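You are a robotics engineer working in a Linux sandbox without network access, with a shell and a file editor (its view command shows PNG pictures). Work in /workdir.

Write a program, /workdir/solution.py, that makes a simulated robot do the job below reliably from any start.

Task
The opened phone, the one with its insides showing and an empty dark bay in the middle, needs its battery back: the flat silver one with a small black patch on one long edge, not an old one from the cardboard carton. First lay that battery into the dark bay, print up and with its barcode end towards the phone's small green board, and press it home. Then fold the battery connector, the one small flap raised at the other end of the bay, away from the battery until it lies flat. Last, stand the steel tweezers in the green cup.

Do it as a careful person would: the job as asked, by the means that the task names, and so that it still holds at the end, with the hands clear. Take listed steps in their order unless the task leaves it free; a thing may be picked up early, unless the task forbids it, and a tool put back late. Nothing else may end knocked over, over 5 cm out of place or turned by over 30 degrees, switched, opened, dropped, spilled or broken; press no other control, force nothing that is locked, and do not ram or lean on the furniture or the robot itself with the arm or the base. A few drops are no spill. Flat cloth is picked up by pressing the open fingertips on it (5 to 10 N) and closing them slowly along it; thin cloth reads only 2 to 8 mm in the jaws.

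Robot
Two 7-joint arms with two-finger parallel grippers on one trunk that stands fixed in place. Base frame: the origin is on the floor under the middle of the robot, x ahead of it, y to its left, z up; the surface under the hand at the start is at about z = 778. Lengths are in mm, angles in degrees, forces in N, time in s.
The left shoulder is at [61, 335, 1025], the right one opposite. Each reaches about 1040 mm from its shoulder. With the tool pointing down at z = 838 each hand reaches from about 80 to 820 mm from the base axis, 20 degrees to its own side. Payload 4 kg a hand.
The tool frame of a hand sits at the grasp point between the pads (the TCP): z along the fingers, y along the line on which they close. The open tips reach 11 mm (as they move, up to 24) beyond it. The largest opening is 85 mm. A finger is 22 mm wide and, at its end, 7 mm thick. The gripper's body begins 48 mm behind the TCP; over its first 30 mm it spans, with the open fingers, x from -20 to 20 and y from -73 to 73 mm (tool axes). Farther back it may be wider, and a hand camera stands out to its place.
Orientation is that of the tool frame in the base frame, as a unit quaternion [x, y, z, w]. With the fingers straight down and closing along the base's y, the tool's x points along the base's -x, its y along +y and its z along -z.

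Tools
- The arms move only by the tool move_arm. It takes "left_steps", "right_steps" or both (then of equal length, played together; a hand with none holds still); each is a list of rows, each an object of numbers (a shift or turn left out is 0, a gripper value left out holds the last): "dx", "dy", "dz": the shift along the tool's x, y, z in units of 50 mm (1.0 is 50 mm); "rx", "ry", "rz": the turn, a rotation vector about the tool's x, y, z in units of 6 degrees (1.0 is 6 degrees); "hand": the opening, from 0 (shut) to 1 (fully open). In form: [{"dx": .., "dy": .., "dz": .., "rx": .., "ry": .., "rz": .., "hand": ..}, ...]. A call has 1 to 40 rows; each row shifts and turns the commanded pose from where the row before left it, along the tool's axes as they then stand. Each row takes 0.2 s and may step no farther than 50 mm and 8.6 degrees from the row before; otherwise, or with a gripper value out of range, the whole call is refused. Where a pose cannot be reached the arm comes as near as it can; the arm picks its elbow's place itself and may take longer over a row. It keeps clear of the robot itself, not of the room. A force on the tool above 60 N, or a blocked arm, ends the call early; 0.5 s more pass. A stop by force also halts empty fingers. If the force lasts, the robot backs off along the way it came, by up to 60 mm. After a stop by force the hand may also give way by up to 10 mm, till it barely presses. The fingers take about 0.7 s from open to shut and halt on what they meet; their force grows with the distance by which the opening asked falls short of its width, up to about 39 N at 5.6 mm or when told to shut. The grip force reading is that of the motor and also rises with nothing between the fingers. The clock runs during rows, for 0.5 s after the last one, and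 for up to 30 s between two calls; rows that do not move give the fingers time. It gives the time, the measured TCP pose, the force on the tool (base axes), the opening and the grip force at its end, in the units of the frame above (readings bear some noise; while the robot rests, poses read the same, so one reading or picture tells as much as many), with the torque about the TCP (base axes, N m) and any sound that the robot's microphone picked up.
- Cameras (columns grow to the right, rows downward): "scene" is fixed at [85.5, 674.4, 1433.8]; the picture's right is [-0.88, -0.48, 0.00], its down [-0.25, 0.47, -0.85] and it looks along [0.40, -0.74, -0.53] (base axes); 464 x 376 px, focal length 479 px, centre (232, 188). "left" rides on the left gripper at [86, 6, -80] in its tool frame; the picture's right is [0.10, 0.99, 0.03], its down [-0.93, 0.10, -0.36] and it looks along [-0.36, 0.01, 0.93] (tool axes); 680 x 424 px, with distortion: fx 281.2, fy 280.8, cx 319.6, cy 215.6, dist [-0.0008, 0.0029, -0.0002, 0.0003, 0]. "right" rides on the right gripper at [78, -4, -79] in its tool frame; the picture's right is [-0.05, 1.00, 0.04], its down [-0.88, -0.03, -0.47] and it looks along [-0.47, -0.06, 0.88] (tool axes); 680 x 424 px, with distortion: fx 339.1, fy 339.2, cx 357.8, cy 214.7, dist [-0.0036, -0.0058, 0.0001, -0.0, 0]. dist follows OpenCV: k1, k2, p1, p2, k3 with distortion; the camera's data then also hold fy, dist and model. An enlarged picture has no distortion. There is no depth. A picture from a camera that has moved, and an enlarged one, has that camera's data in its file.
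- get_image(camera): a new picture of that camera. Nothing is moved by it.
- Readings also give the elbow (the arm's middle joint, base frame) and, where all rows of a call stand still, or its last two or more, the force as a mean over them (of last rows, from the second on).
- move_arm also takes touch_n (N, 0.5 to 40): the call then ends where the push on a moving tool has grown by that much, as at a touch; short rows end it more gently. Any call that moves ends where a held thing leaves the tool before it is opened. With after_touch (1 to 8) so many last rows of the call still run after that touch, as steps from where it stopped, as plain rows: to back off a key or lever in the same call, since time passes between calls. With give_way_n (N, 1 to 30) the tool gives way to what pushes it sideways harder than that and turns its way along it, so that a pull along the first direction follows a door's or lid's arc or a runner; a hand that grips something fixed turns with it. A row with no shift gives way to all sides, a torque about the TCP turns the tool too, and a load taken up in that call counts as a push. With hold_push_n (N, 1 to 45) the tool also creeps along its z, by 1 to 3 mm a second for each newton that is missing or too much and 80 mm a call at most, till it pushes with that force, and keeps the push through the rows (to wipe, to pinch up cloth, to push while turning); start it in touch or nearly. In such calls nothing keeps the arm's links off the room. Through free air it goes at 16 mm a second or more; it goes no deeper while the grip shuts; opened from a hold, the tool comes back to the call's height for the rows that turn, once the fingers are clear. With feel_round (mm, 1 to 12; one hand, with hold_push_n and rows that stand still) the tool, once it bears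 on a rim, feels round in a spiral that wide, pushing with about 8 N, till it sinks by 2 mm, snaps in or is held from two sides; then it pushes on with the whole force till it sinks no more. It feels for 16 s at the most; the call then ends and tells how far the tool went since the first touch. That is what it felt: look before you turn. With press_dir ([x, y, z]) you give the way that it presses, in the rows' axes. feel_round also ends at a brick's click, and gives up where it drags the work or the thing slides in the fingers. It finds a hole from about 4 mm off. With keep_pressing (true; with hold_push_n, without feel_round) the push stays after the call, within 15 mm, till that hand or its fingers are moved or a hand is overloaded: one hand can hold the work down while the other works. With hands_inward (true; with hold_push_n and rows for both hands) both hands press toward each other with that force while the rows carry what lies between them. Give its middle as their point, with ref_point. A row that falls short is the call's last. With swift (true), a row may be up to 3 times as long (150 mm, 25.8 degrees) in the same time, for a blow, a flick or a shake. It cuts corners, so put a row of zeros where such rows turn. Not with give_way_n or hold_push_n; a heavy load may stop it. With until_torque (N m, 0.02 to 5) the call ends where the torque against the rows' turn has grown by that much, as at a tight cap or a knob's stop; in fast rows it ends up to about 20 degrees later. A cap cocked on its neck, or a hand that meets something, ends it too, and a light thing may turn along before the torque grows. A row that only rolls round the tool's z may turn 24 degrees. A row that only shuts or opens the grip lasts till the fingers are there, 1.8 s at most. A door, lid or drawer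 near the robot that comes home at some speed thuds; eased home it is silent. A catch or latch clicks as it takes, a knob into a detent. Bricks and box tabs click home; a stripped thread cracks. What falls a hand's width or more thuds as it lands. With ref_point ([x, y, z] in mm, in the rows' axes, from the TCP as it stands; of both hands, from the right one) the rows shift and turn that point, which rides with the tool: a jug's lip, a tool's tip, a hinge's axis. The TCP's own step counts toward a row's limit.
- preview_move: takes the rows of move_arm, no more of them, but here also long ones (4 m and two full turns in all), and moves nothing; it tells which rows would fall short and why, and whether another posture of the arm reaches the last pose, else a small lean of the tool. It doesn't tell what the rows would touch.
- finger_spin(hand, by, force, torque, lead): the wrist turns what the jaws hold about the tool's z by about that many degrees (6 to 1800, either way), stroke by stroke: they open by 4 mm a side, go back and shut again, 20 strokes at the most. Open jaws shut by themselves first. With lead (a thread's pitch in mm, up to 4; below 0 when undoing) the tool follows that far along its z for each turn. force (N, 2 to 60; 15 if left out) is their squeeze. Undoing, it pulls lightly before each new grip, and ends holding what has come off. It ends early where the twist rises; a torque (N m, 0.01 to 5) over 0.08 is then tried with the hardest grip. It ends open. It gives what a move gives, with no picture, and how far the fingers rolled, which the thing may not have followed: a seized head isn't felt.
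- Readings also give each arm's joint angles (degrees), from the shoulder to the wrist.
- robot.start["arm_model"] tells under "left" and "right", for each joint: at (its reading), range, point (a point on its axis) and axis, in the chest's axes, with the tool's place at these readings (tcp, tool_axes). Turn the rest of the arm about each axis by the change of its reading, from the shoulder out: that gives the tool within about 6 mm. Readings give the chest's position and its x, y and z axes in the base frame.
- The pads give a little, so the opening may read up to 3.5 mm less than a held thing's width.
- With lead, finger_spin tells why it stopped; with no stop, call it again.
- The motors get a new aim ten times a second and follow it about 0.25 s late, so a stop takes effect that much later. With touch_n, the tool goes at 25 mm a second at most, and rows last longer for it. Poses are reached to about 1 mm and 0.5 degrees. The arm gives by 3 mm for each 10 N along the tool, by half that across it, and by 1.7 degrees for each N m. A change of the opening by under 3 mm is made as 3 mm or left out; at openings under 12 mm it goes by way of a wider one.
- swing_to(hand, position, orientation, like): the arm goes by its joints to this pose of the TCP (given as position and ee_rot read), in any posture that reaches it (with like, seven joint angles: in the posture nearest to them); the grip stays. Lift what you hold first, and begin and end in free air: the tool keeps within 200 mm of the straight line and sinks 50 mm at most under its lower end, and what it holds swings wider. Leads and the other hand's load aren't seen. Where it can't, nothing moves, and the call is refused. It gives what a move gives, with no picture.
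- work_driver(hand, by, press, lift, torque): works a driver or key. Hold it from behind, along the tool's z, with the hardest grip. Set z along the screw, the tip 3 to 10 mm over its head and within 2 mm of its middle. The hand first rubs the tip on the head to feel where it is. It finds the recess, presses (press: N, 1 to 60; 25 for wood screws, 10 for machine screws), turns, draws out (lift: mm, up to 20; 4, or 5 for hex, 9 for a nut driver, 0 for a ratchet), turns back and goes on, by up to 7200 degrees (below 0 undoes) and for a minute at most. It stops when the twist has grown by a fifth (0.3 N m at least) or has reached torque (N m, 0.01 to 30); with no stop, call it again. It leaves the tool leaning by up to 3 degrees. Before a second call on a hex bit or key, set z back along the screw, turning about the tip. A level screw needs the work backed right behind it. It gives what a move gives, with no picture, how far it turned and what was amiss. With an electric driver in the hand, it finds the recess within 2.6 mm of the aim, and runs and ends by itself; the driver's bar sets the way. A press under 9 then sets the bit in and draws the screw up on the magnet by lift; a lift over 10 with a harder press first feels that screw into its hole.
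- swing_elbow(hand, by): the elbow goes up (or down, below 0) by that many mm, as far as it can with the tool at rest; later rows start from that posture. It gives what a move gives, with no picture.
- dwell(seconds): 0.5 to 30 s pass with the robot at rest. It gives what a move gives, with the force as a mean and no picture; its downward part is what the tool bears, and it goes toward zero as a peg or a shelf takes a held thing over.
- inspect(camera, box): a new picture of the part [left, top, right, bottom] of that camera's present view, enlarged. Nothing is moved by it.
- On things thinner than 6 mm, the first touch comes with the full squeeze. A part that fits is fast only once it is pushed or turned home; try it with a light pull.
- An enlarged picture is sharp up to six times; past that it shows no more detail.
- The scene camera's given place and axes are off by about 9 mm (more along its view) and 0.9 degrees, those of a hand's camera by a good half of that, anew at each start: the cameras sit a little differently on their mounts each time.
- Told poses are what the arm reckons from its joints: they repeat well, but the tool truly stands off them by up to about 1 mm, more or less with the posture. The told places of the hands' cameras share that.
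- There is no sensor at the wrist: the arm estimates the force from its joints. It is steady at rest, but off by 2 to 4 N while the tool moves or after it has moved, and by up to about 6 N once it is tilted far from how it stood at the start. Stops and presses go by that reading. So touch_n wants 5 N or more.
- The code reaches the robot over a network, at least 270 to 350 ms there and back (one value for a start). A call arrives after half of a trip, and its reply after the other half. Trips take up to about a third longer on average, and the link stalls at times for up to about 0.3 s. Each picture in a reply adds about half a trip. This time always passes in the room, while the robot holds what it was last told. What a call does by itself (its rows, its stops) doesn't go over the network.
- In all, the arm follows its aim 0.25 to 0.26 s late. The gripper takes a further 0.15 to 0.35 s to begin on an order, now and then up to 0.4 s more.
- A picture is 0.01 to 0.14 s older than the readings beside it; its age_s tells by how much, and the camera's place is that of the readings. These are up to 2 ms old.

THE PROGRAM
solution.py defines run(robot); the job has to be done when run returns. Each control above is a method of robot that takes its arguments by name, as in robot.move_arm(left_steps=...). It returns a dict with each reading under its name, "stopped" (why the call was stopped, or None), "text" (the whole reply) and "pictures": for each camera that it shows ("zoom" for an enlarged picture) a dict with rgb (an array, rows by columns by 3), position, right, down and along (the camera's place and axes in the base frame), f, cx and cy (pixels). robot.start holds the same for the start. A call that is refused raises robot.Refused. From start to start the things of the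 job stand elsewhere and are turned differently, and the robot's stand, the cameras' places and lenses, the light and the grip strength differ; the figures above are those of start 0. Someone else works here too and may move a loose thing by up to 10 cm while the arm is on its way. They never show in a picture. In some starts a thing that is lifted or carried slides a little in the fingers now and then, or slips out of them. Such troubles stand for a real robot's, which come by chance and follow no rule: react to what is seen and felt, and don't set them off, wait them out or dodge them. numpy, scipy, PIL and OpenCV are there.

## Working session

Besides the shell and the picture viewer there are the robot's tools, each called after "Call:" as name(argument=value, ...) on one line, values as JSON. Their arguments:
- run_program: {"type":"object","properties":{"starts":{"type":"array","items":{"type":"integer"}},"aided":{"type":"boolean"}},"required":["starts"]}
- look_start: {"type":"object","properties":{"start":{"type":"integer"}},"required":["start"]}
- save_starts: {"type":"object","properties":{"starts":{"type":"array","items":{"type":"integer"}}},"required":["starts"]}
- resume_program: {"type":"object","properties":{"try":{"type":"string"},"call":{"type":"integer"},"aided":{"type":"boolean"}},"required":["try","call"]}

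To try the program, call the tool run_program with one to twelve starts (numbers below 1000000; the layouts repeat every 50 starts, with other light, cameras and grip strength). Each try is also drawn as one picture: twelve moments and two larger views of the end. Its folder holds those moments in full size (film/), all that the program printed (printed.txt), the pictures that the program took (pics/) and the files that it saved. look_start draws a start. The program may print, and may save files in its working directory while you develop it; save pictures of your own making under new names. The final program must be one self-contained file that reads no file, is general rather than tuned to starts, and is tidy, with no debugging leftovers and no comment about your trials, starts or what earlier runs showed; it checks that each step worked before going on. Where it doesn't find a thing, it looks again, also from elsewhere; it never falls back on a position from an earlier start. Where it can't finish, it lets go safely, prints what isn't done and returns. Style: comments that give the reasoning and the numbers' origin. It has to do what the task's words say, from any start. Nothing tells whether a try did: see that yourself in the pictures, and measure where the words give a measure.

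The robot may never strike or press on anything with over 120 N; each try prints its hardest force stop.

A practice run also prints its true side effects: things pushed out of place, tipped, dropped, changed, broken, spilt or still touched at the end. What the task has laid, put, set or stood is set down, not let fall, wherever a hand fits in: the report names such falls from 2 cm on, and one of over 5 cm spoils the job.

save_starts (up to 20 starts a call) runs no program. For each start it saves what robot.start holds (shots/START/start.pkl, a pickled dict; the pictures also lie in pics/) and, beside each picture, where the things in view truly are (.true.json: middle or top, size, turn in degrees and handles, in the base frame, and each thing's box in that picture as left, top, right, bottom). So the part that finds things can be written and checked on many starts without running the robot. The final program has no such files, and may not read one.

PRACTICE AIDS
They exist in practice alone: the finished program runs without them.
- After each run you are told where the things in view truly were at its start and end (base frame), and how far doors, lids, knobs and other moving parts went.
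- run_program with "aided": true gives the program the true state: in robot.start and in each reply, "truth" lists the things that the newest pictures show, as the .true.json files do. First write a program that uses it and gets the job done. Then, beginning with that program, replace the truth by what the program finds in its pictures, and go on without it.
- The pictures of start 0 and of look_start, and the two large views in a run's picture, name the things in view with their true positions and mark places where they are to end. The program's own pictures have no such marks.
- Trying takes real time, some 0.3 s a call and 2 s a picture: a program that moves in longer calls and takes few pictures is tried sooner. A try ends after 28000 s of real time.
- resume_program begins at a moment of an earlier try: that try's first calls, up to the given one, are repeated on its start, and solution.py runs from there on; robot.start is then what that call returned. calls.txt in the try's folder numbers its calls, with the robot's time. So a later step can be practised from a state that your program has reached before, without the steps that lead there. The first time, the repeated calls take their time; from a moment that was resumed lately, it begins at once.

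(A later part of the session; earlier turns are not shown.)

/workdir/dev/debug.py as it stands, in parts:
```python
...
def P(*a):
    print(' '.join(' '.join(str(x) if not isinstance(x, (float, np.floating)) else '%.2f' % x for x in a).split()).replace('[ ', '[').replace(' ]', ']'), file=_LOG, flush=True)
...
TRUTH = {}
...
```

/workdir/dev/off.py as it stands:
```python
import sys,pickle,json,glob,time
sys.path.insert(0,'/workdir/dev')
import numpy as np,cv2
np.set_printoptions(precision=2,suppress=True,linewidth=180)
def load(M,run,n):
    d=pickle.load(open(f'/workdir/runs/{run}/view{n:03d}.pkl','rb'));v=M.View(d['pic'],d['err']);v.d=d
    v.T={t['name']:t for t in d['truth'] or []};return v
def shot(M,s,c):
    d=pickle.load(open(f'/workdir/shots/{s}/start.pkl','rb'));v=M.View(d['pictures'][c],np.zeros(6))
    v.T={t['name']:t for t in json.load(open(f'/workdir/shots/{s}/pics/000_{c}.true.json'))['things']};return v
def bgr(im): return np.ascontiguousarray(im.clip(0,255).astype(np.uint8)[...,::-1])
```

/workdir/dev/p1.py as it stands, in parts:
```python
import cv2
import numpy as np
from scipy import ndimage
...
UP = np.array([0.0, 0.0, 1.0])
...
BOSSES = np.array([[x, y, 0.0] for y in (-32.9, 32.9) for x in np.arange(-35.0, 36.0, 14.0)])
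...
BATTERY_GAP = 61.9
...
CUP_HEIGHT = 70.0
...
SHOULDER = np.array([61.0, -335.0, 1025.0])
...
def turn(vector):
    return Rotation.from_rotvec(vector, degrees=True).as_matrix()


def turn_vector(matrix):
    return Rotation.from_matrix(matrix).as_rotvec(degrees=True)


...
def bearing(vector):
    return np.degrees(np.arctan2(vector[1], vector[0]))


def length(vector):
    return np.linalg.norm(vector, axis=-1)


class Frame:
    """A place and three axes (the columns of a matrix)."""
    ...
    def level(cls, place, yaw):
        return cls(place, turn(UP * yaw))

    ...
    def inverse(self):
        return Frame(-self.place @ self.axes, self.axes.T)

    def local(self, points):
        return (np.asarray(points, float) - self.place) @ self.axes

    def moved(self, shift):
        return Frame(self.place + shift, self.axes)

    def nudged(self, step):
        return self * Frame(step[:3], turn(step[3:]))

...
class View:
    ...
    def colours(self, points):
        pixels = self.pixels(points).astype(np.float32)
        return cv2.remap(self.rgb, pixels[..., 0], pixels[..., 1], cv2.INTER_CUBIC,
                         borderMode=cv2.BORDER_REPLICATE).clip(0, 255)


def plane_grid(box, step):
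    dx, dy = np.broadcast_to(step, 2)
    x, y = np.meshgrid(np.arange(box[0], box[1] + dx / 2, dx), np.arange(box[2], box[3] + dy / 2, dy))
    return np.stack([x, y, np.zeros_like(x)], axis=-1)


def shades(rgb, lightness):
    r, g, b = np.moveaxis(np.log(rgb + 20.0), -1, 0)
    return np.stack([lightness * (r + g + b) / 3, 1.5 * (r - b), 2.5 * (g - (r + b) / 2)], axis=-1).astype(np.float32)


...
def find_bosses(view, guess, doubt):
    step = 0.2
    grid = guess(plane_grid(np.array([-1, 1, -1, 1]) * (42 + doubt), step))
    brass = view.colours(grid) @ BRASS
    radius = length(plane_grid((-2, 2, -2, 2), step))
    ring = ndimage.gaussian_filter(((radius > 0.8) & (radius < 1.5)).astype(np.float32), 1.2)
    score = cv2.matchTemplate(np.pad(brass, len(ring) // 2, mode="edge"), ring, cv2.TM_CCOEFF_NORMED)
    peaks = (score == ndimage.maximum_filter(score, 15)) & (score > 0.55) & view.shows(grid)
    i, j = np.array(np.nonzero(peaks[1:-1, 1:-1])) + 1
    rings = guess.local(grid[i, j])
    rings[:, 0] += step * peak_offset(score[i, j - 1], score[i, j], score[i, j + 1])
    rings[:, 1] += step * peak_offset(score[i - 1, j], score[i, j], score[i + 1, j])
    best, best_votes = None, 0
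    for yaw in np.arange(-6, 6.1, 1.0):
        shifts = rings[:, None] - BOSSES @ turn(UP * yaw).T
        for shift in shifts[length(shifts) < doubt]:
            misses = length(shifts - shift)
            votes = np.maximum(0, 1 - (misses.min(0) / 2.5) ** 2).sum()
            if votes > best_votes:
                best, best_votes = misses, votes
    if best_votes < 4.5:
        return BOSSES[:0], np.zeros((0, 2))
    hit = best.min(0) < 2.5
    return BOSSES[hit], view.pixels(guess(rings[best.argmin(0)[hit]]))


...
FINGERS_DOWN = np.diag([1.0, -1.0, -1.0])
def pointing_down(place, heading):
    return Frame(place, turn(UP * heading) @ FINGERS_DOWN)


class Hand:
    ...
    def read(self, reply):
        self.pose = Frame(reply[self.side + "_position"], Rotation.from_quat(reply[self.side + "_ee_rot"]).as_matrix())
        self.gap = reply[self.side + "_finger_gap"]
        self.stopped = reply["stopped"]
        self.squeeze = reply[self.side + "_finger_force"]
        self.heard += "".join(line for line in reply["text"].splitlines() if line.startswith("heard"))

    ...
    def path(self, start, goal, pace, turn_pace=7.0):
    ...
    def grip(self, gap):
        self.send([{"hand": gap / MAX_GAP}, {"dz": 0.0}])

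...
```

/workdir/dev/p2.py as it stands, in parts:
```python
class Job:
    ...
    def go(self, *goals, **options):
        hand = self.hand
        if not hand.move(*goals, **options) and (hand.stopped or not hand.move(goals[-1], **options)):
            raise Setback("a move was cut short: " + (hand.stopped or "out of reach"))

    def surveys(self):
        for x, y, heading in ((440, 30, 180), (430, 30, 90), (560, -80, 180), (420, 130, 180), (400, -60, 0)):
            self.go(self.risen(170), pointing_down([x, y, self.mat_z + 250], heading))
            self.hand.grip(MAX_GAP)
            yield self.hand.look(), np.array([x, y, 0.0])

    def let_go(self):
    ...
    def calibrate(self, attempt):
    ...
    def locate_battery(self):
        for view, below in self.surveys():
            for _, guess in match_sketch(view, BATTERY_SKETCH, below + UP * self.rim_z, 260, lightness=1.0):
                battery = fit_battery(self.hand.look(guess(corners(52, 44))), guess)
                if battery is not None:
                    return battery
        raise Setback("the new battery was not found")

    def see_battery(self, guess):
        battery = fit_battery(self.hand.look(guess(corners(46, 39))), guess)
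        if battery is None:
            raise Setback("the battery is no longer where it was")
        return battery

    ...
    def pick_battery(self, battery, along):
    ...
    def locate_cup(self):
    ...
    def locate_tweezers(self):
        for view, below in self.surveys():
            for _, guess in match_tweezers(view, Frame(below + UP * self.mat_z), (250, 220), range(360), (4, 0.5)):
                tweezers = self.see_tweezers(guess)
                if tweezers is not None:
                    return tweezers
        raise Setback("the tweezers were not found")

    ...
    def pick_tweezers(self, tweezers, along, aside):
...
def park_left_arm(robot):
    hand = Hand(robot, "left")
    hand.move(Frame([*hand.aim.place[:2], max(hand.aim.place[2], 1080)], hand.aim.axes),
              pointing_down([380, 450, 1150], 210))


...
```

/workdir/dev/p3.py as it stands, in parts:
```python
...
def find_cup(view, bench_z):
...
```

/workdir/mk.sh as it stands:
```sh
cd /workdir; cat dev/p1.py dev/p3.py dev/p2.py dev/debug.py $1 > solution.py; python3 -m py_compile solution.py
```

View /workdir/v/a.png

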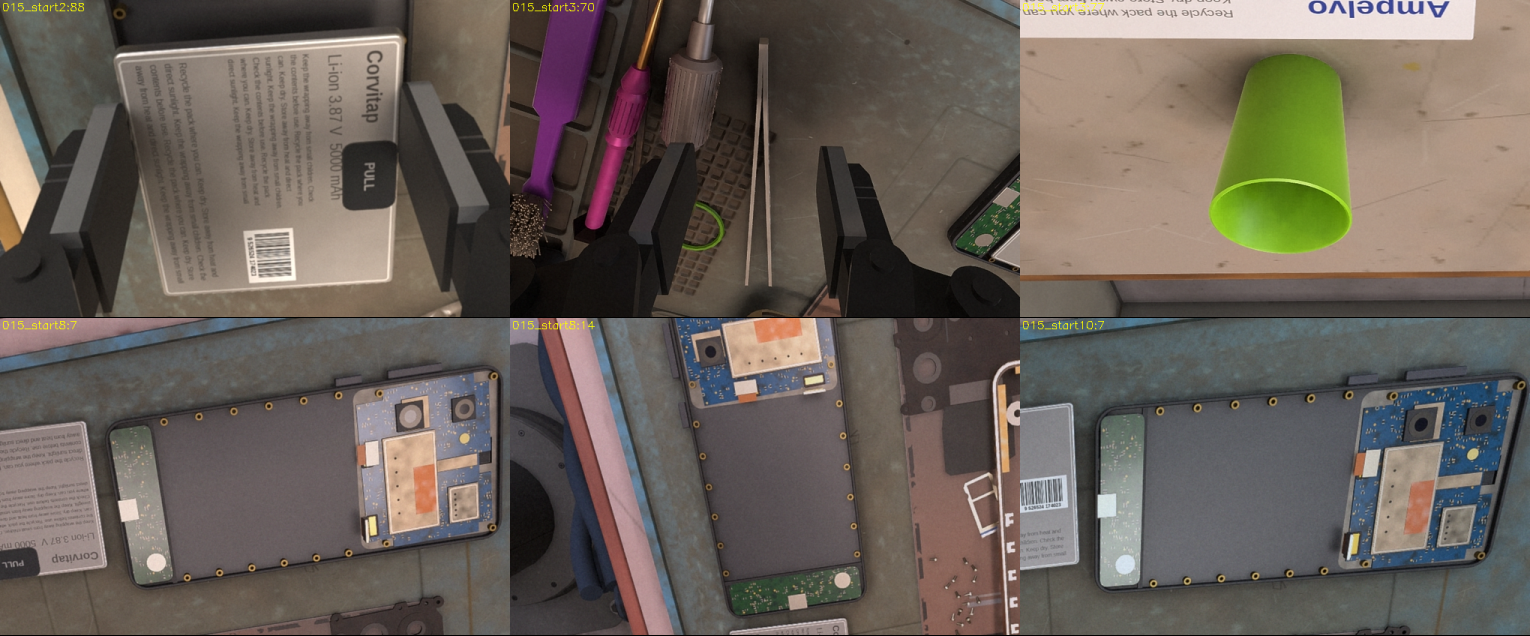

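```bash
cd /workdir && for s in 2 7; do dev/lg 015_start$s 130 | sed -n '/pick_tweezers/,$p' | grep -v "match_tw" | head -32; echo; done; cat dev/p1.py dev/p3.py > /tmp/lib.py; python3 - <<'E'
import sys;sys.path.insert(0,'dev');sys.path.insert(0,'/tmp')
from off import *
import lib as M
from lib import *
for run,n,g in (('015_start8',7,(434,76,-85)),('015_start10',7,(411,148,-90))):
    v=load(M,run,n)
    print([(z,len(find_bosses(v,Frame.level([g[0],g[1],z],g[2]),25)[0])) for z in range(760,830,8)])
E
```

```text
== pick_tweezers <450.75 -124.35 788.77 y26.75 t0.00> 22 0
#147 r t282 [513.0, -93.2, 889.0] F [-0.6, 0.1, 1.1] g 40.30 0.10
#149 r t284 [476.0, -107.2, 838.6] F [0.1, -0.3, 0.9] g 40.30 0.00
#151 r t287 [466.4, -112.7, 832.4] F [-0.6, -0.4, 0.8] g 12.30 0.00
#152 r t290 [466.6, -112.4, 813.7] F [-0.9, 0.2, 1.3] g 12.30 0.00 stopped in row 11 (right hand): TOUCH's li
#153 r t291 [466.7, -112.4, 814.7] F [-0.3, 0.5, 1.3] g 12.30 0.00
#154 r t293 [466.6, -112.4, 814.7] F [0.4, 0.2, 0.3] g 3.10 38.60
TRUTH steel tweezers [505.0, -94.0, 794.0] -> [505.0, -94.0, 839.0] 22.00 2
#155 r t295 [466.3, -112.8, 859.6] F [-0.8, -0.1, -0.2] g 3.10 38.80
= pick_tweezers [-108.67 0. 24.29]
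== put_in_cup [893.49 -179.67 785.77] [-108.67 0. 24.29]
TRUTH steel tweezers [505.0, -94.0, 839.0] -> [550.0, -86.0, 888.0] -131.00 2
#156 r t302 [576.1, -52.0, 908.7] F [-0.3, 1.3, 0.2] g 3.10 39.00
TRUTH steel tweezers [550.0, -86.0, 888.0] -> [756.0, -208.0, 908.0] -134.00 63
#157 r t305 [756.1, -205.2, 956.0] F [1.3, 0.6, -0.6] g 3.10 38.50
find_cup view158 -> [894.3 -178.83 785.77]
find_cup view-1 -> [890.09 -185.79 785.77]
TRUTH steel tweezers [755.0, -207.0, 908.0] -> [910.0, -176.0, 939.0] -176.00 73
#160 r t310 [903.3, -175.9, 986.3] F [1.2, 2.1, -1.3] g 3.10 38.50
find_cup view-1 -> [889.74 -185.64 785.77]
TRUTH steel tweezers [910.0, -176.0, 939.0] -> [905.0, -177.0, 854.0] -177.00 75
#162 r t317 [896.5, -177.0, 899.4] F [0.9, 1.8, -0.2] g 3.10 38.20 stopped in row 25 (right hand): TOUCH's li
TRUTH steel tweezers [905.0, -177.0, 854.0] -> [910.0, -178.0, 847.0] -163.00 60
#163 r t318 [896.7, -176.9, 899.7] F [0.8, 1.5, -0.9] g 44.80 0.10
#164 r t321 [835.9, -188.8, 935.7] F [1.5, 0.8, -1.8] g 44.80 0.00
= put_in_cup [894.3 -178.83 785.77]
#165 r t331 [599.4, -69.5, 1058.8] F [1.3, 0.7, 0.3] g 44.80 0.00
#166 r t333 [599.4, -69.5, 1058.6] F [1.4, 0.7, 0.4] g 84.80 0.00
find_cup view167 -> [894.66 -178.54 785.77]
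find_cup view168 -> [895. -177.77 785.77]
cup_is_empty view168 -> False

== pick_tweezers <448.89 -125.67 790.87 y21.50 t0.00> 22 0
#68 r t130 [514.1, -100.2, 890.8] F [-1.6, 0.6, -0.9] g 40.40 0.10
#70 r t132 [479.3, -110.5, 840.9] F [-1.0, -0.8, -0.7] g 40.40 0.10
#72 r t135 [467.3, -114.9, 834.5] F [-0.6, 0.4, -0.4] g 12.40 0.10
#73 r t138 [466.3, -114.7, 815.7] F [-1.2, -0.2, 0.4] g 12.40 0.00 stopped in row 11 (right hand): TOUCH's li
#74 r t139 [466.8, -114.7, 817.0] F [-1.4, -0.4, -1.0] g 12.40 0.00
#75 r t141 [466.7, -114.6, 816.9] F [-1.3, -0.4, -1.0] g 3.20 38.50
TRUTH steel tweezers [507.0, -99.0, 796.0] -> [508.0, -99.0, 841.0] 17.00 2
#76 r t143 [467.1, -114.4, 861.4] F [-2.5, -1.0, -1.2] g 3.20 39.50
= pick_tweezers [-109.11 -0. 24.28]
== put_in_cup [907.56 -139.08 787.87] [-109.11 -0. 24.28]
TRUTH steel tweezers [508.0, -99.0, 841.0] -> [551.0, -90.0, 890.0] -129.00 2
#77 r t149 [576.1, -54.8, 910.9] F [-0.7, -1.3, -2.1] g 3.20 38.60
TRUTH steel tweezers [551.0, -90.0, 890.0] -> [772.0, -174.0, 909.0] -131.00 64
#78 r t153 [771.2, -171.7, 957.2] F [-2.5, 1.8, -2.3] g 3.20 38.90
find_cup view79 -> [908.08 -139.12 787.87]
find_cup view-1 -> [916.7 -125.97 787.87]
TRUTH steel tweezers [772.0, -174.0, 909.0] -> [925.0, -137.0, 941.0] -173.00 74
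#81 r t157 [918.8, -137.4, 988.8] F [-2.0, 1.5, -4.2] g 3.20 38.30
find_cup view-1 -> [916.91 -125.94 787.87]
TRUTH steel tweezers [925.0, -137.0, 941.0] -> [919.0, -139.0, 855.0] -173.00 73
#83 r t163 [912.1, -138.9, 902.9] F [-1.1, 4.0, -1.8] g 3.20 39.10 stopped in row 25 (right hand): TOUCH's li
TRUTH steel tweezers [919.0, -139.0, 855.0] -> [924.0, -138.0, 849.0] -160.00 60
#84 r t165 [912.1, -138.8, 902.8] F [-0.9, 4.1, -2.3] g 44.80 0.00
#85 r t167 [851.3, -152.3, 938.9] F [-1.1, 4.0, -3.0] g 44.80 0.00
= put_in_cup [908.08 -139.12 787.87]
#86 r t175 [600.7, -71.0, 1060.6] F [-0.9, 0.8, -1.5] g 44.80 0.00
#87 r t177 [600.7, -71.0, 1060.9] F [-0.9, 0.9, -1.6] g 84.80 0.10
find_cup view88 -> [908.15 -139.18 787.87]
find_cup view89 -> [909.17 -138.66 787.87]
cup_is_empty view89 -> False

[(760, 0), (768, 0), (776, 0), (784, 6), (792, 12), (800, 12), (808, 12), (816, 6), (824, 0)]
[(760, 0), (768, 0), (776, 0), (784, 0), (792, 6), (800, 12), (808, 12), (816, 7), (824, 6)]
```

```bash
cd /workdir && cat > dev/sub.py <<'E'
p1,p2,p3='/workdir/dev/p1.py','/workdir/dev/p2.py','/workdir/dev/p3.py'
def sub(path, old, new):
    s=open(path).read(); assert s.count(old)==1,(path,old,s.count(old)); open(path,'w').write(s.replace(old,new))
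def cut(path, a, b, new):
    s=open(path).read(); assert s.count(a)==1,(a,s.count(a)); i=s.index(a); j=s.index(b,i); open(path,'w').write(s[:i]+new+s[j:])
E
cd dev && python3 - <<'E'
from sub import *
cut(p1,"    for yaw in np.arange(-6, 6.1, 1.0):","        for shift in shifts[",'''    for yaw, scale in itertools.product(range(-6, 7, 2), 1 + doubt * np.linspace(-0.006, 0.006, 7)):
        shifts = rings[:, None] - scale * BOSSES @ turn(UP * yaw).T
''')
sub(p1,"import cv2\n","import itertools\n\nimport cv2\n")
E
cd ..; cat dev/p1.py dev/p3.py > /tmp/lib.py; python3 - <<'E'
import sys;sys.path.insert(0,'dev');sys.path.insert(0,'/tmp')
from off import *
import lib as M
from lib import *
for run,n,g in (('015_start8',7,(434,76,-85)),('015_start10',7,(411,148,-90))):
    v=load(M,run,n);t=time.time()
    print([(z,len(find_bosses(v,Frame.level([g[0],g[1],z],g[2]),25)[0])) for z in range(760,850,12)],time.time()-t)
v=load(M,'015_start3',77);foot=find_cup(v,781.47)
mouth = plane_grid((-30, 30, -30, 30), 0.5)
inside = cv2.GaussianBlur(shades(v.colours(foot + UP * CUP_HEIGHT + mouth), 1.0), (0, 0), 1.5)
slope = length(np.hypot(*np.gradient(inside, 0.5, axis=(0, 1))))
print((slope[::6,::12]*100).astype(int).T)
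E
cat > dev/x2.py <<'E'

def _run(robot):
    park_left_arm(robot)
    job = Job(robot); hand = job.hand
    job.calibrate(0)
    for squeeze in (2.8, 6.0, 2.8, 6.0, 1.5):
        try:
            held = job.pick_battery(job.locate_battery(), 0)
            if squeeze != 2.8:
                hand.grip(BATTERY_GAP - squeeze)
            home = hand.aim
            for k in range(8):
                held = hand.pose.inverse() * job.see_battery(hand.pose * held)
                P('HELD', squeeze, k, held, turn_vector(held.axes @ np.diag([-1, 1, -1])), hand.gap, hand.squeeze)
                job.go(home.nudged(np.array([0, 0, 0, 0, 0, 60.0])), home.moved([0, 20, 0]), home, pace=15)
        except Setback:
            P('HELD lost')
        job.let_go()
E
bash mk.sh dev/x2.py
```

```text
[(760, 12), (772, 12), (784, 12), (796, 12), (808, 12), (820, 12), (832, 12), (844, 12)] 0.644486665725708
[(760, 12), (772, 12), (784, 12), (796, 12), (808, 12), (820, 12), (832, 12), (844, 10)] 0.6150271892547607
[[ 0  0 44 18  8  1  2  3  8  4  8  5  1  1  1  3  2  4  7 39 11]
 [ 0  2 50 12 24 16 60 31 16  8  5  3 15 81 72 53  3  2  8 33 16]
 [ 0 35 43 27 18 10  2  5  8  2  2  3  5  6  3  3 12 25 16 26 20]
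 [ 2 98 17  7  9 12 25 18  6  2  4  1  3  4  3  1  5  2 52 44 23]
 [49 23  2 12 16 13  8 14  5  5  3  6  2  2  2  2  2  4  8 55 38]
 [18  8  7 12 22  9  6 14  9  6  4  2  5  3  5  3  5  7  4 14 34]
 [37  5  5 16 23  4  8 13  8  6  4  4  3  2  1  2  4  3  8 16 46]
 [20 57  7 19 18  1  9 13  7  8  3  2  2  3  2  3  3  2  7 95  9]
 [ 0 28 55 23 10  5 10  8  5  6  5  3  2  3  2  2  3  4 95 13  0]
 [ 0  1  2 72  9  7  5  4  5  8  4  1  2  1  1  2 65 58  0  0  0]
 [ 0  0  0  0  1 15 30 16 11 15  4  1  7 28 46 11  0  0  1  0  0]]
```

Call:
run_program(starts=[2,8], aided=true)

```text
start 2: the program ran to its end; ended at 318 s after 130 calls; force stops 0; side effects: none; picture: runs/016_start2/film.png
truly, at the start (base frame, mm): opened phone middle [481.0, 73.0, 793.0], turned -95.0 degrees; steel tweezers middle [504.0, -92.0, 794.0], turned 24.0 degrees; green cup middle [893.0, -180.0, 822.0], turned 105.0 degrees; soldering iron middle [390.0, -265.0, 860.0], turned -177.0 degrees; taped camera module middle [477.0, 276.0, 906.0], turned -3.0 degrees; blue sticker middle [429.0, 282.0, 876.0], turned -3.0 degrees; grey precision screwdriver middle [468.0, -139.0, 798.0], turned -174.0 degrees; pink precision screwdriver middle [492.0, -160.0, 797.0], turned 176.0 degrees; cleaning toothbrush middle [483.0, -184.0, 799.0], turned -5.0 degrees; grey screwdriver swivel cap middle [522.0, -134.0, 799.0], turned to 0.0 degrees (shut 0.0, open 360.0); flat black brush middle [501.0, -223.0, 800.0], turned 18.0 degrees; steel tweezers leg middle [506.0, -98.0, 794.0], turned to -0.0 degrees (shut 0.0, open 5.0); metal spudger middle [516.0, -152.0, 791.0], turned -174.0 degrees; scrap circuit board middle [458.0, -228.0, 790.0], turned -94.0 degrees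; soldering iron stand middle [425.0, -262.0, 827.0], turned -95.0 degrees; pink screwdriver swivel cap middle [550.0, -163.0, 797.0], turned to 0.2 degrees (shut 0.0, open 360.0)
truly, at the end (base frame, mm): opened phone middle [481.0, 73.0, 793.0], turned -95.0 degrees; battery connector middle [505.0, 91.0, 801.0], turned to 90.4 degrees (shut 0.0, open 100.0); steel tweezers middle [504.0, -92.0, 794.0], turned 24.0 degrees; green cup middle [893.0, -180.0, 822.0], turned 105.0 degrees; phone battery middle [472.0, -22.0, 796.0], turned -121.0 degrees; tiny screw middle [546.0, 1.0, 792.0], turned -12.0 degrees; tiny screw middle [551.0, -14.0, 792.0], turned -136.0 degrees; steel tweezers leg middle [506.0, -98.0, 794.0], turned to -0.0 degrees (shut 0.0, open 5.0); tiny screw middle [559.0, -36.0, 792.0], turned 97.0 degrees; tiny screw middle [562.0, -3.0, 792.0], turned -65.0 degrees; tiny screw middle [566.0, -25.0, 793.0], turned -74.0 degrees; tiny screw middle [566.0, -8.0, 792.0], turned -56.0 degrees; silicone repair mat middle [558.0, 0.0, 789.0], turned -93.0 degrees; grey precision screwdriver middle [468.0, -139.0, 798.0], turned -174.0 degrees; sim tray middle [576.0, 22.0, 792.0], turned -78.0 degrees; grey screwdriver swivel cap middle [522.0, -134.0, 799.0], turned to 0.0 degrees (shut 0.0, open 360.0)
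truly, parts that move: grey screwdriver swivel cap turns from 0 (shut) to 360 (open) degrees: 0 at the start, 0 to 0 on the way, 0 at the end; steel tweezers leg turns from 0 (shut) to 5 (open) degrees: -0 at the start, -0 to -0 on the way, -0 at the end; pink screwdriver swivel cap turns from 0 (shut) to 360 (open) degrees: 0.2 at the start, 0.2 to 0.2 on the way, 0.2 at the end; display connector turns from 0 (shut) to 100 (open) degrees: -0 at the start, -0 to -0 on the way, -0 at the end; phone volume key slides from 0 (shut) to 1 (open) mm: -0 at the start, -0 to -0 on the way, -0 at the end; phone power key slides from 0 (shut) to 1 (open) mm: -0 at the start, -0 to -0 on the way, -0 at the end; battery connector turns from 0 (shut) to 100 (open) degrees: 90.4 at the start, 90.4 to 90.4 on the way, 90.4 at the end; sim tray catch slides from 0 (shut) to 1 (open) mm: -0 at the start, -0 to -0 on the way, -0 at the end
setback: a move was cut short: stopped in row 12 (right hand): the held thing left the tool; the commanded pose is now the measured one
setback: a move was cut short: stopped in row 3 (right hand): the held thing left the tool; the commanded pose is now the measured one
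setback: a move was cut short: stopped in row 12 (right hand): the held thing left the tool; the commanded pose is now the measured one
setback: a move was cut short: stopped in row 9 (right hand): the held thing left the tool; the commanded pose is now the measured one
setback: a move was cut short: stopped in row 28 (right hand): the held thing left the tool; the commanded pose is now the measured one

start 8: the program ran to its end; ended at 301 s after 143 calls; force stops 0; side effects: none; picture: runs/016_start8/film.png
truly, at the start (base frame, mm): opened phone middle [426.0, 99.0, 791.0], turned -85.0 degrees; battery connector middle [446.0, 121.0, 800.0], turned to 92.2 degrees (shut 0.0, open 100.0); steel tweezers middle [485.0, -67.0, 793.0], turned 25.0 degrees; green cup middle [954.0, -63.0, 821.0], turned 167.0 degrees; taped camera module middle [386.0, 298.0, 905.0], turned 7.0 degrees; lens sticker strip middle [433.0, 307.0, 869.0], turned 7.0 degrees; blue sticker middle [338.0, 296.0, 875.0], turned 7.0 degrees; green display box middle [479.0, 378.0, 899.0], turned -83.0 degrees; carded battery middle [463.0, 429.0, 950.0], turned -37.0 degrees; green display box middle [479.0, 379.0, 859.0], turned -83.0 degrees; main board middle [422.0, 148.0, 793.0], turned -83.0 degrees; pry card middle [394.0, 201.0, 789.0], turned -3.0 degrees; phone volume key middle [385.0, 141.0, 793.0], slid to -0.0 (shut 0.0, open 1.0); display connector middle [416.0, 124.0, 794.0], turned to -0.0 degrees (shut 0.0, open 100.0); phone power key middle [387.0, 114.0, 793.0], slid to -0.0 (shut 0.0, open 1.0); screen protector pack middle [503.0, 272.0, 799.0], turned -82.0 degrees
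truly, at the end (base frame, mm): opened phone middle [426.0, 99.0, 791.0], turned -85.0 degrees; battery connector middle [447.0, 121.0, 800.0], turned to 92.2 degrees (shut 0.0, open 100.0); steel tweezers middle [485.0, -67.0, 793.0], turned 25.0 degrees; green cup middle [954.0, -63.0, 821.0], turned 167.0 degrees; phone battery middle [423.0, -4.0, 794.0], turned 168.0 degrees; steel tweezers leg middle [487.0, -73.0, 793.0], turned to -0.0 degrees (shut 0.0, open 5.0); tiny screw middle [514.0, 9.0, 791.0], turned -94.0 degrees; tiny screw middle [510.0, 26.0, 791.0], turned -126.0 degrees; tiny screw middle [503.0, 40.0, 791.0], turned -2.0 degrees; tiny screw middle [516.0, 0.0, 791.0], turned -64.0 degrees; tiny screw middle [517.0, 5.0, 791.0], turned -11.0 degrees; tiny screw middle [517.0, 11.0, 791.0], turned 68.0 degrees; tiny screw middle [516.0, 21.0, 791.0], turned -55.0 degrees; tiny screw middle [514.0, 29.0, 791.0], turned -115.0 degrees; tiny screw middle [522.0, 6.0, 791.0], turned 107.0 degrees; tiny screw middle [520.0, 16.0, 791.0], turned 7.0 degrees
truly, parts that move: battery connector turns from 0 (shut) to 100 (open) degrees: 92.2 at the start, 92.2 to 92.2 on the way, 92.2 at the end; phone volume key slides from 0 (shut) to 1 (open) mm: -0 at the start, -0 to -0 on the way, -0 at the end; display connector turns from 0 (shut) to 100 (open) degrees: -0 at the start, -0 to -0 on the way, -0 at the end; phone power key slides from 0 (shut) to 1 (open) mm: -0 at the start, -0 to -0 on the way, -0 at the end; steel tweezers leg turns from 0 (shut) to 5 (open) degrees: -0 at the start, -0 to -0 on the way, -0 at the end; grey screwdriver swivel cap turns from 0 (shut) to 360 (open) degrees: 0 at the start, 0 to 0 on the way, 0 at the end;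 pink screwdriver swivel cap turns from 0 (shut) to 360 (open) degrees: 0.2 at the start, 0.2 to 0.2 on the way, 0.2 at the end
setback: a move was cut short: stopped in row 4 (right hand): the held thing left the tool; the commanded pose is now the measured one
setback: a move was cut short: stopped in row 18 (right hand): the held thing left the tool; the commanded pose is now the measured one
setback: a move was cut short: stopped in row 10 (right hand): the held thing left the tool; the commanded pose is now the measured one
setback: a move was cut short: stopped in row 5 (right hand): the held thing left the tool; the commanded pose is now the measured one
```

```bash
cd /workdir && for s in 2 8; do dev/lg 016_start$s 400 | grep "HELD\|left the\|= pick_battery <" | grep -v "SETBACK\|==\|lost" | sed 's/(right hand.*//'; echo; done
```

```text
= pick_battery <0.59 0.00 14.98 y179.83 t0.12>
HELD 2.80 0 <0.49 0.01 14.83 y179.91 t0.04> [-0.04 0. -0.09] 61.90 18.10
#37 r t71 [459.8, -52.6, 825.3] F [-1.1, -0.4, 1.6] g 56.80 0.10 stopped in row 12 
= pick_battery <-0.34 0.00 15.00 y-179.99 t0.18>
HELD 6.00 0 <-0.39 -0.12 15.33 y-179.97 t0.21> [0.04 -0.2 0.03] 61.90 37.10
HELD 6.00 1 <-0.56 -0.46 15.32 y-179.95 t0.23> [0.02 -0.23 0.05] 61.90 36.90
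HELD 6.00 2 <-0.63 0.14 15.40 y179.98 t0.26> [-0.05 -0.25 -0.02] 61.90 37.00
HELD 6.00 3 <-0.38 0.17 15.25 y-179.91 t0.11> [0.03 -0.1 0.09] 61.90 37.40
HELD 6.00 4 <-0.17 0.48 15.16 y-179.88 t0.24> [0.03 -0.24 0.12] 61.90 37.90
#63 r t131 [461.1, -52.9, 823.9] F [0.3, 0.8, 0.6] g 52.10 0.20 stopped in row 3 
= pick_battery <-0.29 0.00 14.29 y179.85 t0.25>
HELD 2.80 0 <0.16 0.19 14.53 y179.76 t0.42> [-0.33 -0.25 -0.24] 61.90 18.00
HELD 2.80 1 <0.21 -0.30 14.50 y179.63 t0.43> [-0.4 -0.15 -0.37] 61.90 18.00
#82 r t175 [464.8, -46.0, 823.3] F [-0.7, 0.5, -0.4] g 56.80 0.20 stopped in row 12 
= pick_battery <-0.23 0.00 12.67 y-179.95 t0.17>
HELD 6.00 0 <-0.20 -0.13 12.88 y-179.92 t0.21> [0.18 -0.1 0.08] 61.90 37.60
HELD 6.00 1 <-0.59 -0.13 13.22 y-179.89 t0.33> [0.31 -0.12 0.11] 61.90 37.10
#107 r t257 [468.0, -48.6, 825.8] F [-0.2, 0.6, 0.5] g 51.20 0.10 stopped in row 9 
= pick_battery <0.10 0.00 13.00 y-179.71 t0.12>
HELD 1.50 0 <0.40 0.27 13.15 y-179.75 t0.15> [0.03 -0.15 0.25] 61.90 18.80
#128 r t314 [474.1, -23.7, 825.4] F [-0.4, 1.3, 0.8] g 60.80 0.20 stopped in row 28 

= pick_battery <0.23 0.00 14.50 y179.84 t0.25>
HELD 2.80 0 <0.40 -0.07 14.72 y179.81 t0.20> [-0.13 -0.15 -0.19] 62.10 21.40
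HELD 2.80 1 <0.33 0.19 14.87 y179.89 t0.27> [-0.04 -0.26 -0.11] 62.10 20.80
#38 r t67 [428.8, -29.7, 822.3] F [0.5, 1.5, -0.3] g 59.20 0.20 stopped in row 4 
= pick_battery <0.28 0.00 14.53 y179.96 t0.08>
HELD 6.00 0 <0.13 -0.05 14.55 y179.97 t0.14> [-0.13 -0.03 -0.03] 62.10 27.70
HELD 6.00 1 <0.37 -0.10 14.68 y179.95 t0.10> [-0.1 0.01 -0.05] 62.10 28.60
#58 r t106 [427.4, -11.4, 822.3] F [0.5, 0.7, -0.6] g 55.00 0.10 stopped in row 18 
= pick_battery <-0.20 0.00 13.34 y-179.92 t0.17>
HELD 2.80 0 <-0.23 -0.09 13.40 y-179.73 t0.56> [-0.44 0.35 0.27] 62.10 21.20
#75 r t139 [426.3, -13.1, 821.8] F [0.9, -0.4, 0.0] g 65.90 1.20 stopped in row 10 
= pick_battery <-0.52 0.00 14.62 y-179.83 t0.03>
HELD 6.00 0 <-0.55 -0.19 14.59 y-179.74 t0.52> [0.5 -0.15 0.26] 62.10 28.20
HELD 6.00 1 <-0.46 -0.05 15.03 y-179.82 t0.50> [0.41 -0.29 0.19] 62.10 27.90
HELD 6.00 2 <-0.66 0.08 14.98 y-179.81 t0.56> [0.46 -0.32 0.19] 62.10 28.20
HELD 6.00 3 <-0.71 -0.06 14.77 y-179.75 t0.50> [0.47 -0.17 0.25] 62.10 27.90
HELD 6.00 4 <-0.42 0.03 15.04 y-179.87 t0.51> [0.49 -0.15 0.13] 62.10 28.10
HELD 6.00 5 <-0.21 0.41 14.60 y-179.68 t0.55> [0.51 -0.2 0.32] 62.10 28.60
HELD 6.00 6 <-0.50 0.19 14.82 y-179.90 t0.53> [0.5 -0.18 0.1] 62.10 27.90
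HELD 6.00 7 <-0.49 -0.16 14.69 y-179.77 t0.52> [0.48 -0.19 0.23] 62.10 28.00
#107 r t214 [424.3, -9.9, 824.5] F [-0.4, 0.8, -0.3] g 56.00 0.00 stopped in row 5 
= pick_battery <-0.44 0.00 14.48 y179.88 t0.17>
HELD 1.50 0 <0.03 0.06 13.96 y179.63 t0.19> [0.17 -0.08 -0.37] 62.10 19.90
HELD 1.50 1 <-0.53 0.13 14.49 y179.52 t0.22> [0.22 -0. -0.48] 62.10 20.20
HELD 1.50 2 <-0.27 -0.25 14.35 y179.59 t0.12> [0.12 -0.01 -0.41] 62.10 20.30
HELD 1.50 3 <-0.25 0.02 14.65 y179.60 t0.19> [0.19 -0. -0.4] 62.10 20.00
HELD 1.50 4 <0.10 -0.21 14.22 y179.65 t0.14> [0.13 -0.03 -0.35] 62.10 20.30
HELD 1.50 5 <-0.28 -0.34 14.09 y179.59 t0.13> [0.11 -0.06 -0.41] 62.10 20.40
HELD 1.50 6 <-0.17 -0.09 14.16 y179.61 t0.11> [0.1 0.05 -0.39] 62.10 19.90
HELD 1.50 7 <-0.57 0.08 14.39 y179.51 t0.18> [0.18 0.03 -0.49] 62.10 20.30
```

Call:
run_program(starts=[5,7], aided=true)

```text
start 5: the program ran to its end; ended at 1096 s after 274 calls; force stops 0; side effects: none; picture: runs/017_start5/film.png
truly, at the start (base frame, mm): opened phone middle [454.0, 145.0, 777.0], turned -90.0 degrees; battery connector middle [476.0, 164.0, 785.0], turned to 93.5 degrees (shut 0.0, open 100.0); steel tweezers middle [495.0, -27.0, 778.0], turned 16.0 degrees; green cup middle [981.0, -18.0, 806.0], turned 68.0 degrees; taped camera module middle [432.0, 347.0, 891.0], turned 2.0 degrees; carded battery middle [525.0, 488.0, 936.0], turned -119.0 degrees; blue sticker middle [384.0, 349.0, 860.0], turned 2.0 degrees; green display box middle [533.0, 418.0, 888.0], turned -88.0 degrees; lens sticker strip middle [480.0, 351.0, 854.0], turned 2.0 degrees; soldering iron middle [391.0, -199.0, 845.0], turned -172.0 degrees; green display box middle [533.0, 418.0, 846.0], turned -88.0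 degrees; green display box middle [533.0, 419.0, 805.0], turned -88.0 degrees; screen protector pack middle [546.0, 310.0, 784.0], turned -87.0 degrees; pry card middle [431.0, 249.0, 774.0], turned -8.0 degrees; old battery middle [482.0, -240.0, 800.0], turned 2.0 degrees; old battery middle [485.0, -245.0, 800.0], turned 2.0 degrees
truly, at the end (base frame, mm): opened phone middle [454.0, 145.0, 777.0], turned -90.0 degrees; battery connector middle [476.0, 164.0, 785.0], turned to 93.5 degrees (shut 0.0, open 100.0); steel tweezers middle [495.0, -27.0, 778.0], turned 16.0 degrees; green cup middle [981.0, -18.0, 806.0], turned 68.0 degrees; phone battery middle [443.0, 17.0, 776.0], turned 89.0 degrees; steel tweezers leg middle [497.0, -33.0, 778.0], turned to -0.0 degrees (shut 0.0, open 5.0); grey precision screwdriver middle [459.0, -68.0, 782.0], turned -169.0 degrees; tiny screw middle [534.0, 37.0, 776.0], turned -69.0 degrees; grey screwdriver swivel cap middle [512.0, -57.0, 783.0], turned to 0.0 degrees (shut 0.0, open 360.0); tiny screw middle [536.0, 49.0, 776.0], turned 63.0 degrees; tiny screw middle [525.0, 79.0, 776.0], turned -7.0 degrees; rubber band middle [531.0, -46.0, 775.0], turned -88.0 degrees; pink precision screwdriver middle [484.0, -86.0, 781.0], turned -179.0 degrees; metal spudger middle [507.0, -77.0, 775.0], turned -170.0 degrees; silicone repair mat middle [536.0, 79.0, 774.0], turned -88.0 degrees; cleaning toothbrush middle [477.0, -111.0, 783.0], turned 0.0 degrees
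truly, parts that move: battery connector turns from 0 (shut) to 100 (open) degrees: 93.5 at the start, 93.5 to 93.5 on the way, 93.5 at the end; steel tweezers leg turns from 0 (shut) to 5 (open) degrees: -0 at the start, -0 to -0 on the way, -0 at the end; grey screwdriver swivel cap turns from 0 (shut) to 360 (open) degrees: 0 at the start, 0 to 0 on the way, 0 at the end; phone power key slides from 0 (shut) to 1 (open) mm: -0 at the start, -0 to -0 on the way, -0 at the end; display connector turns from 0 (shut) to 100 (open) degrees: -0 at the start, -0 to -0 on the way, -0 at the end; phone volume key slides from 0 (shut) to 1 (open) mm: -0 at the start, -0 to -0 on the way, -0 at the end; sim tray catch slides from 0 (shut) to 1 (open) mm: -0 at the start, -0 to -0 on the way, -0 at the end; pink screwdriver swivel cap turns from 0 (shut) to 360 (open) degrees: 0.1 at the start, 0.1 to 0.1 on the way, 0.1 at the end

start 7: the program ran to its end; ended at 1073 s after 275 calls; force stops 0; side effects: none; picture: runs/017_start7/film.png
truly, at the start (base frame, mm): opened phone middle [464.0, 66.0, 795.0], turned -89.0 degrees; battery connector middle [486.0, 87.0, 803.0], turned to 86.7 degrees (shut 0.0, open 100.0); steel tweezers middle [507.0, -98.0, 796.0], turned 19.0 degrees; green cup middle [908.0, -140.0, 824.0], turned 68.0 degrees; taped camera module middle [439.0, 267.0, 908.0], turned 3.0 degrees; soldering iron middle [407.0, -279.0, 862.0], turned -171.0 degrees; blue sticker middle [390.0, 269.0, 878.0], turned 3.0 degrees; lens sticker strip middle [486.0, 273.0, 872.0], turned 3.0 degrees; carded battery middle [532.0, 396.0, 953.0], turned -81.0 degrees; green display box middle [538.0, 341.0, 898.0], turned -87.0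 degrees; grey precision screwdriver middle [472.0, -146.0, 800.0], turned -168.0 degrees; cleaning toothbrush middle [491.0, -189.0, 801.0], turned 1.0 degrees; soldering iron stand middle [441.0, -273.0, 829.0], turned -89.0 degrees; pink precision screwdriver middle [498.0, -164.0, 799.0], turned -178.0 degrees; flat black brush middle [514.0, -226.0, 802.0], turned 24.0 degrees; scrap circuit board middle [472.0, -236.0, 792.0], turned -88.0 degrees
truly, at the end (base frame, mm): opened phone middle [464.0, 66.0, 795.0], turned -89.0 degrees; battery connector middle [486.0, 87.0, 803.0], turned to 86.7 degrees (shut 0.0, open 100.0); steel tweezers middle [507.0, -98.0, 796.0], turned 19.0 degrees; green cup middle [908.0, -140.0, 824.0], turned 68.0 degrees; phone battery middle [456.0, -64.0, 794.0], turned 93.0 degrees; steel tweezers leg middle [508.0, -104.0, 796.0], turned to -0.0 degrees (shut 0.0, open 5.0); grey precision screwdriver middle [472.0, -146.0, 800.0], turned -168.0 degrees; grey screwdriver swivel cap middle [525.0, -135.0, 801.0], turned to 0.0 degrees (shut 0.0, open 360.0); rubber band middle [544.0, -124.0, 793.0], turned -87.0 degrees; pink precision screwdriver middle [498.0, -164.0, 799.0], turned -178.0 degrees; metal spudger middle [521.0, -154.0, 793.0], turned -169.0 degrees; silicone repair mat middle [547.0, 2.0, 791.0], turned -87.0 degrees; cleaning toothbrush middle [491.0, -189.0, 801.0], turned 1.0 degrees; pink screwdriver swivel cap middle [556.0, -162.0, 799.0], turned to 0.1 degrees (shut 0.0, open 360.0); sim tray middle [563.0, 25.0, 794.0], turned -73.0 degrees; phone back cover middle [565.0, 37.0, 793.0], turned -89.0 degrees
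truly, parts that move: battery connector turns from 0 (shut) to 100 (open) degrees: 86.7 at the start, 86.7 to 86.7 on the way, 86.7 at the end; grey screwdriver swivel cap turns from 0 (shut) to 360 (open) degrees: 0 at the start, 0 to 0 on the way, 0 at the end; phone power key slides from 0 (shut) to 1 (open) mm: -0 at the start, -0 to -0 on the way, -0 at the end; display connector turns from 0 (shut) to 100 (open) degrees: -0 at the start, -0 to -0 on the way, -0 at the end; phone volume key slides from 0 (shut) to 1 (open) mm: -0 at the start, -0 to -0 on the way, -0 at the end; steel tweezers leg turns from 0 (shut) to 5 (open) degrees: -0 at the start, -0 to -0 on the way, -0 at the end; pink screwdriver swivel cap turns from 0 (shut) to 360 (open) degrees: 0.1 at the start, 0.1 to 0.1 on the way, 0.1 at the end
```

```bash
cd /workdir && for s in 5 7; do dev/lg 017_start$s 400 | grep "HELD\|left the\|= pick_battery <" | grep -v "SETBACK\|==\|lost\|HELD .... [1-6]" | sed 's/(right hand.*//'; echo; done
```

```text
= pick_battery <0.58 0.00 14.44 y-179.92 t0.08>
HELD 2.80 0 <0.76 0.08 14.65 y179.97 t0.15> [-0.14 0.06 -0.03] 61.90 17.10
HELD 2.80 7 <0.15 -0.06 14.42 y179.87 t0.14> [-0.13 -0.03 -0.13] 61.90 16.80
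= pick_battery <0.53 0.00 14.58 y-179.72 t0.05>
HELD 6.00 0 <0.30 0.13 14.39 y180.00 t0.12> [0.07 0.09 -0.] 61.90 27.70
HELD 6.00 7 <0.42 -0.36 14.47 y179.86 t0.02> [-0.01 -0.01 -0.14] 61.90 28.10
= pick_battery <0.45 0.00 14.44 y-179.99 t0.22>
HELD 2.80 0 <1.22 0.24 14.69 y-179.86 t0.23> [0.04 0.23 0.14] 61.90 21.10
HELD 2.80 7 <1.47 0.17 15.20 y-179.85 t0.13> [-0.01 0.13 0.15] 61.90 20.30
= pick_battery <0.58 0.00 14.36 y-179.96 t0.37>
HELD 6.00 0 <1.07 -0.13 14.83 y-179.96 t0.21> [-0.03 0.2 0.04] 61.90 27.60
HELD 6.00 7 <0.75 0.06 14.58 y179.98 t0.40> [0.03 0.39 -0.02] 61.90 28.00
= pick_battery <0.62 0.00 14.50 y179.81 t0.27>
HELD 1.50 0 <0.78 -0.09 14.68 y179.96 t0.23> [-0.08 0.21 -0.04] 61.90 20.20
HELD 1.50 7 <0.61 -0.08 14.79 y179.97 t0.37> [-0.26 0.27 -0.03] 61.90 19.40

= pick_battery <-0.00 0.00 14.24 y179.89 t0.21>
HELD 2.80 0 <0.04 -0.01 14.76 y179.86 t0.18> [-0.07 -0.16 -0.14] 62.00 18.80
HELD 2.80 7 <-0.11 0.35 14.54 y179.79 t0.09> [0.02 -0.08 -0.21] 62.00 18.80
= pick_battery <-0.15 0.00 14.70 y179.89 t0.14>
HELD 6.00 0 <-0.28 -0.02 14.27 y179.87 t0.04> [0.04 0.02 -0.13] 62.00 23.60
HELD 6.00 7 <-0.18 -0.25 14.59 y179.79 t0.20> [0.14 0.15 -0.21] 62.00 23.00
= pick_battery <0.25 0.00 14.48 y179.94 t0.14>
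HELD 2.80 0 <0.24 0.46 14.54 y179.76 t0.14> [-0.04 0.13 -0.24] 62.00 18.50
HELD 2.80 7 <0.12 0.10 14.52 y179.76 t0.13> [-0.02 0.13 -0.24] 62.00 18.20
= pick_battery <0.23 0.00 14.48 y179.86 t0.06>
HELD 6.00 0 <0.21 -0.02 14.57 y179.85 t0.06> [0.05 0.04 -0.15] 62.00 24.00
HELD 6.00 7 <0.29 -0.04 14.44 y179.83 t0.03> [-0.01 0.03 -0.17] 62.00 23.30
= pick_battery <0.24 0.00 14.39 y179.89 t0.04>
HELD 1.50 0 <0.07 0.22 14.58 y179.87 t0.10> [-0.1 0.01 -0.13] 62.00 17.70
HELD 1.50 7 <0.10 0.07 14.75 y179.74 t0.10> [-0.01 0.09 -0.26] 62.00 18.30
```

```bash
cd /workdir; cat > dev/x3.py <<'E'

def _run(robot):
    park_left_arm(robot)
    job = Job(robot); hand = job.hand
    job.calibrate(0)
    cup = job.locate_cup()
    for rep in range(2):
        try:
            tips = job.pick_tweezers(job.locate_tweezers(), 22, 1.5)
            home = hand.aim
            site = Frame.level(cup, bearing(cup - SHOULDER))
            middle = np.array([hand.aim.place[0] + 110, hand.aim.place[1] + 60, job.mat_z + 120])
            way = [Frame(middle, hand.aim.axes), pointing_down(middle, site.yaw + 40), site * Frame([-140, 0, 170], turn(UP * 40) @ turn([0, -62, 0]) @ FINGERS_DOWN)]
            for k in range(5):
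                for g in way + way[1::-1] + [home]:
                    job.go(g, pace=20)
                    t = TRUTH['steel tweezers']
                    P('HELD', rep, k, hand.pose.local(t['centre']), hand.gap, hand.squeeze)
        except Setback:
            P('HELD lost')
        job.let_go()
        job.locate_cup()
    next(job.surveys())
E
bash mk.sh dev/x3.py
```

```text
(no output)
```

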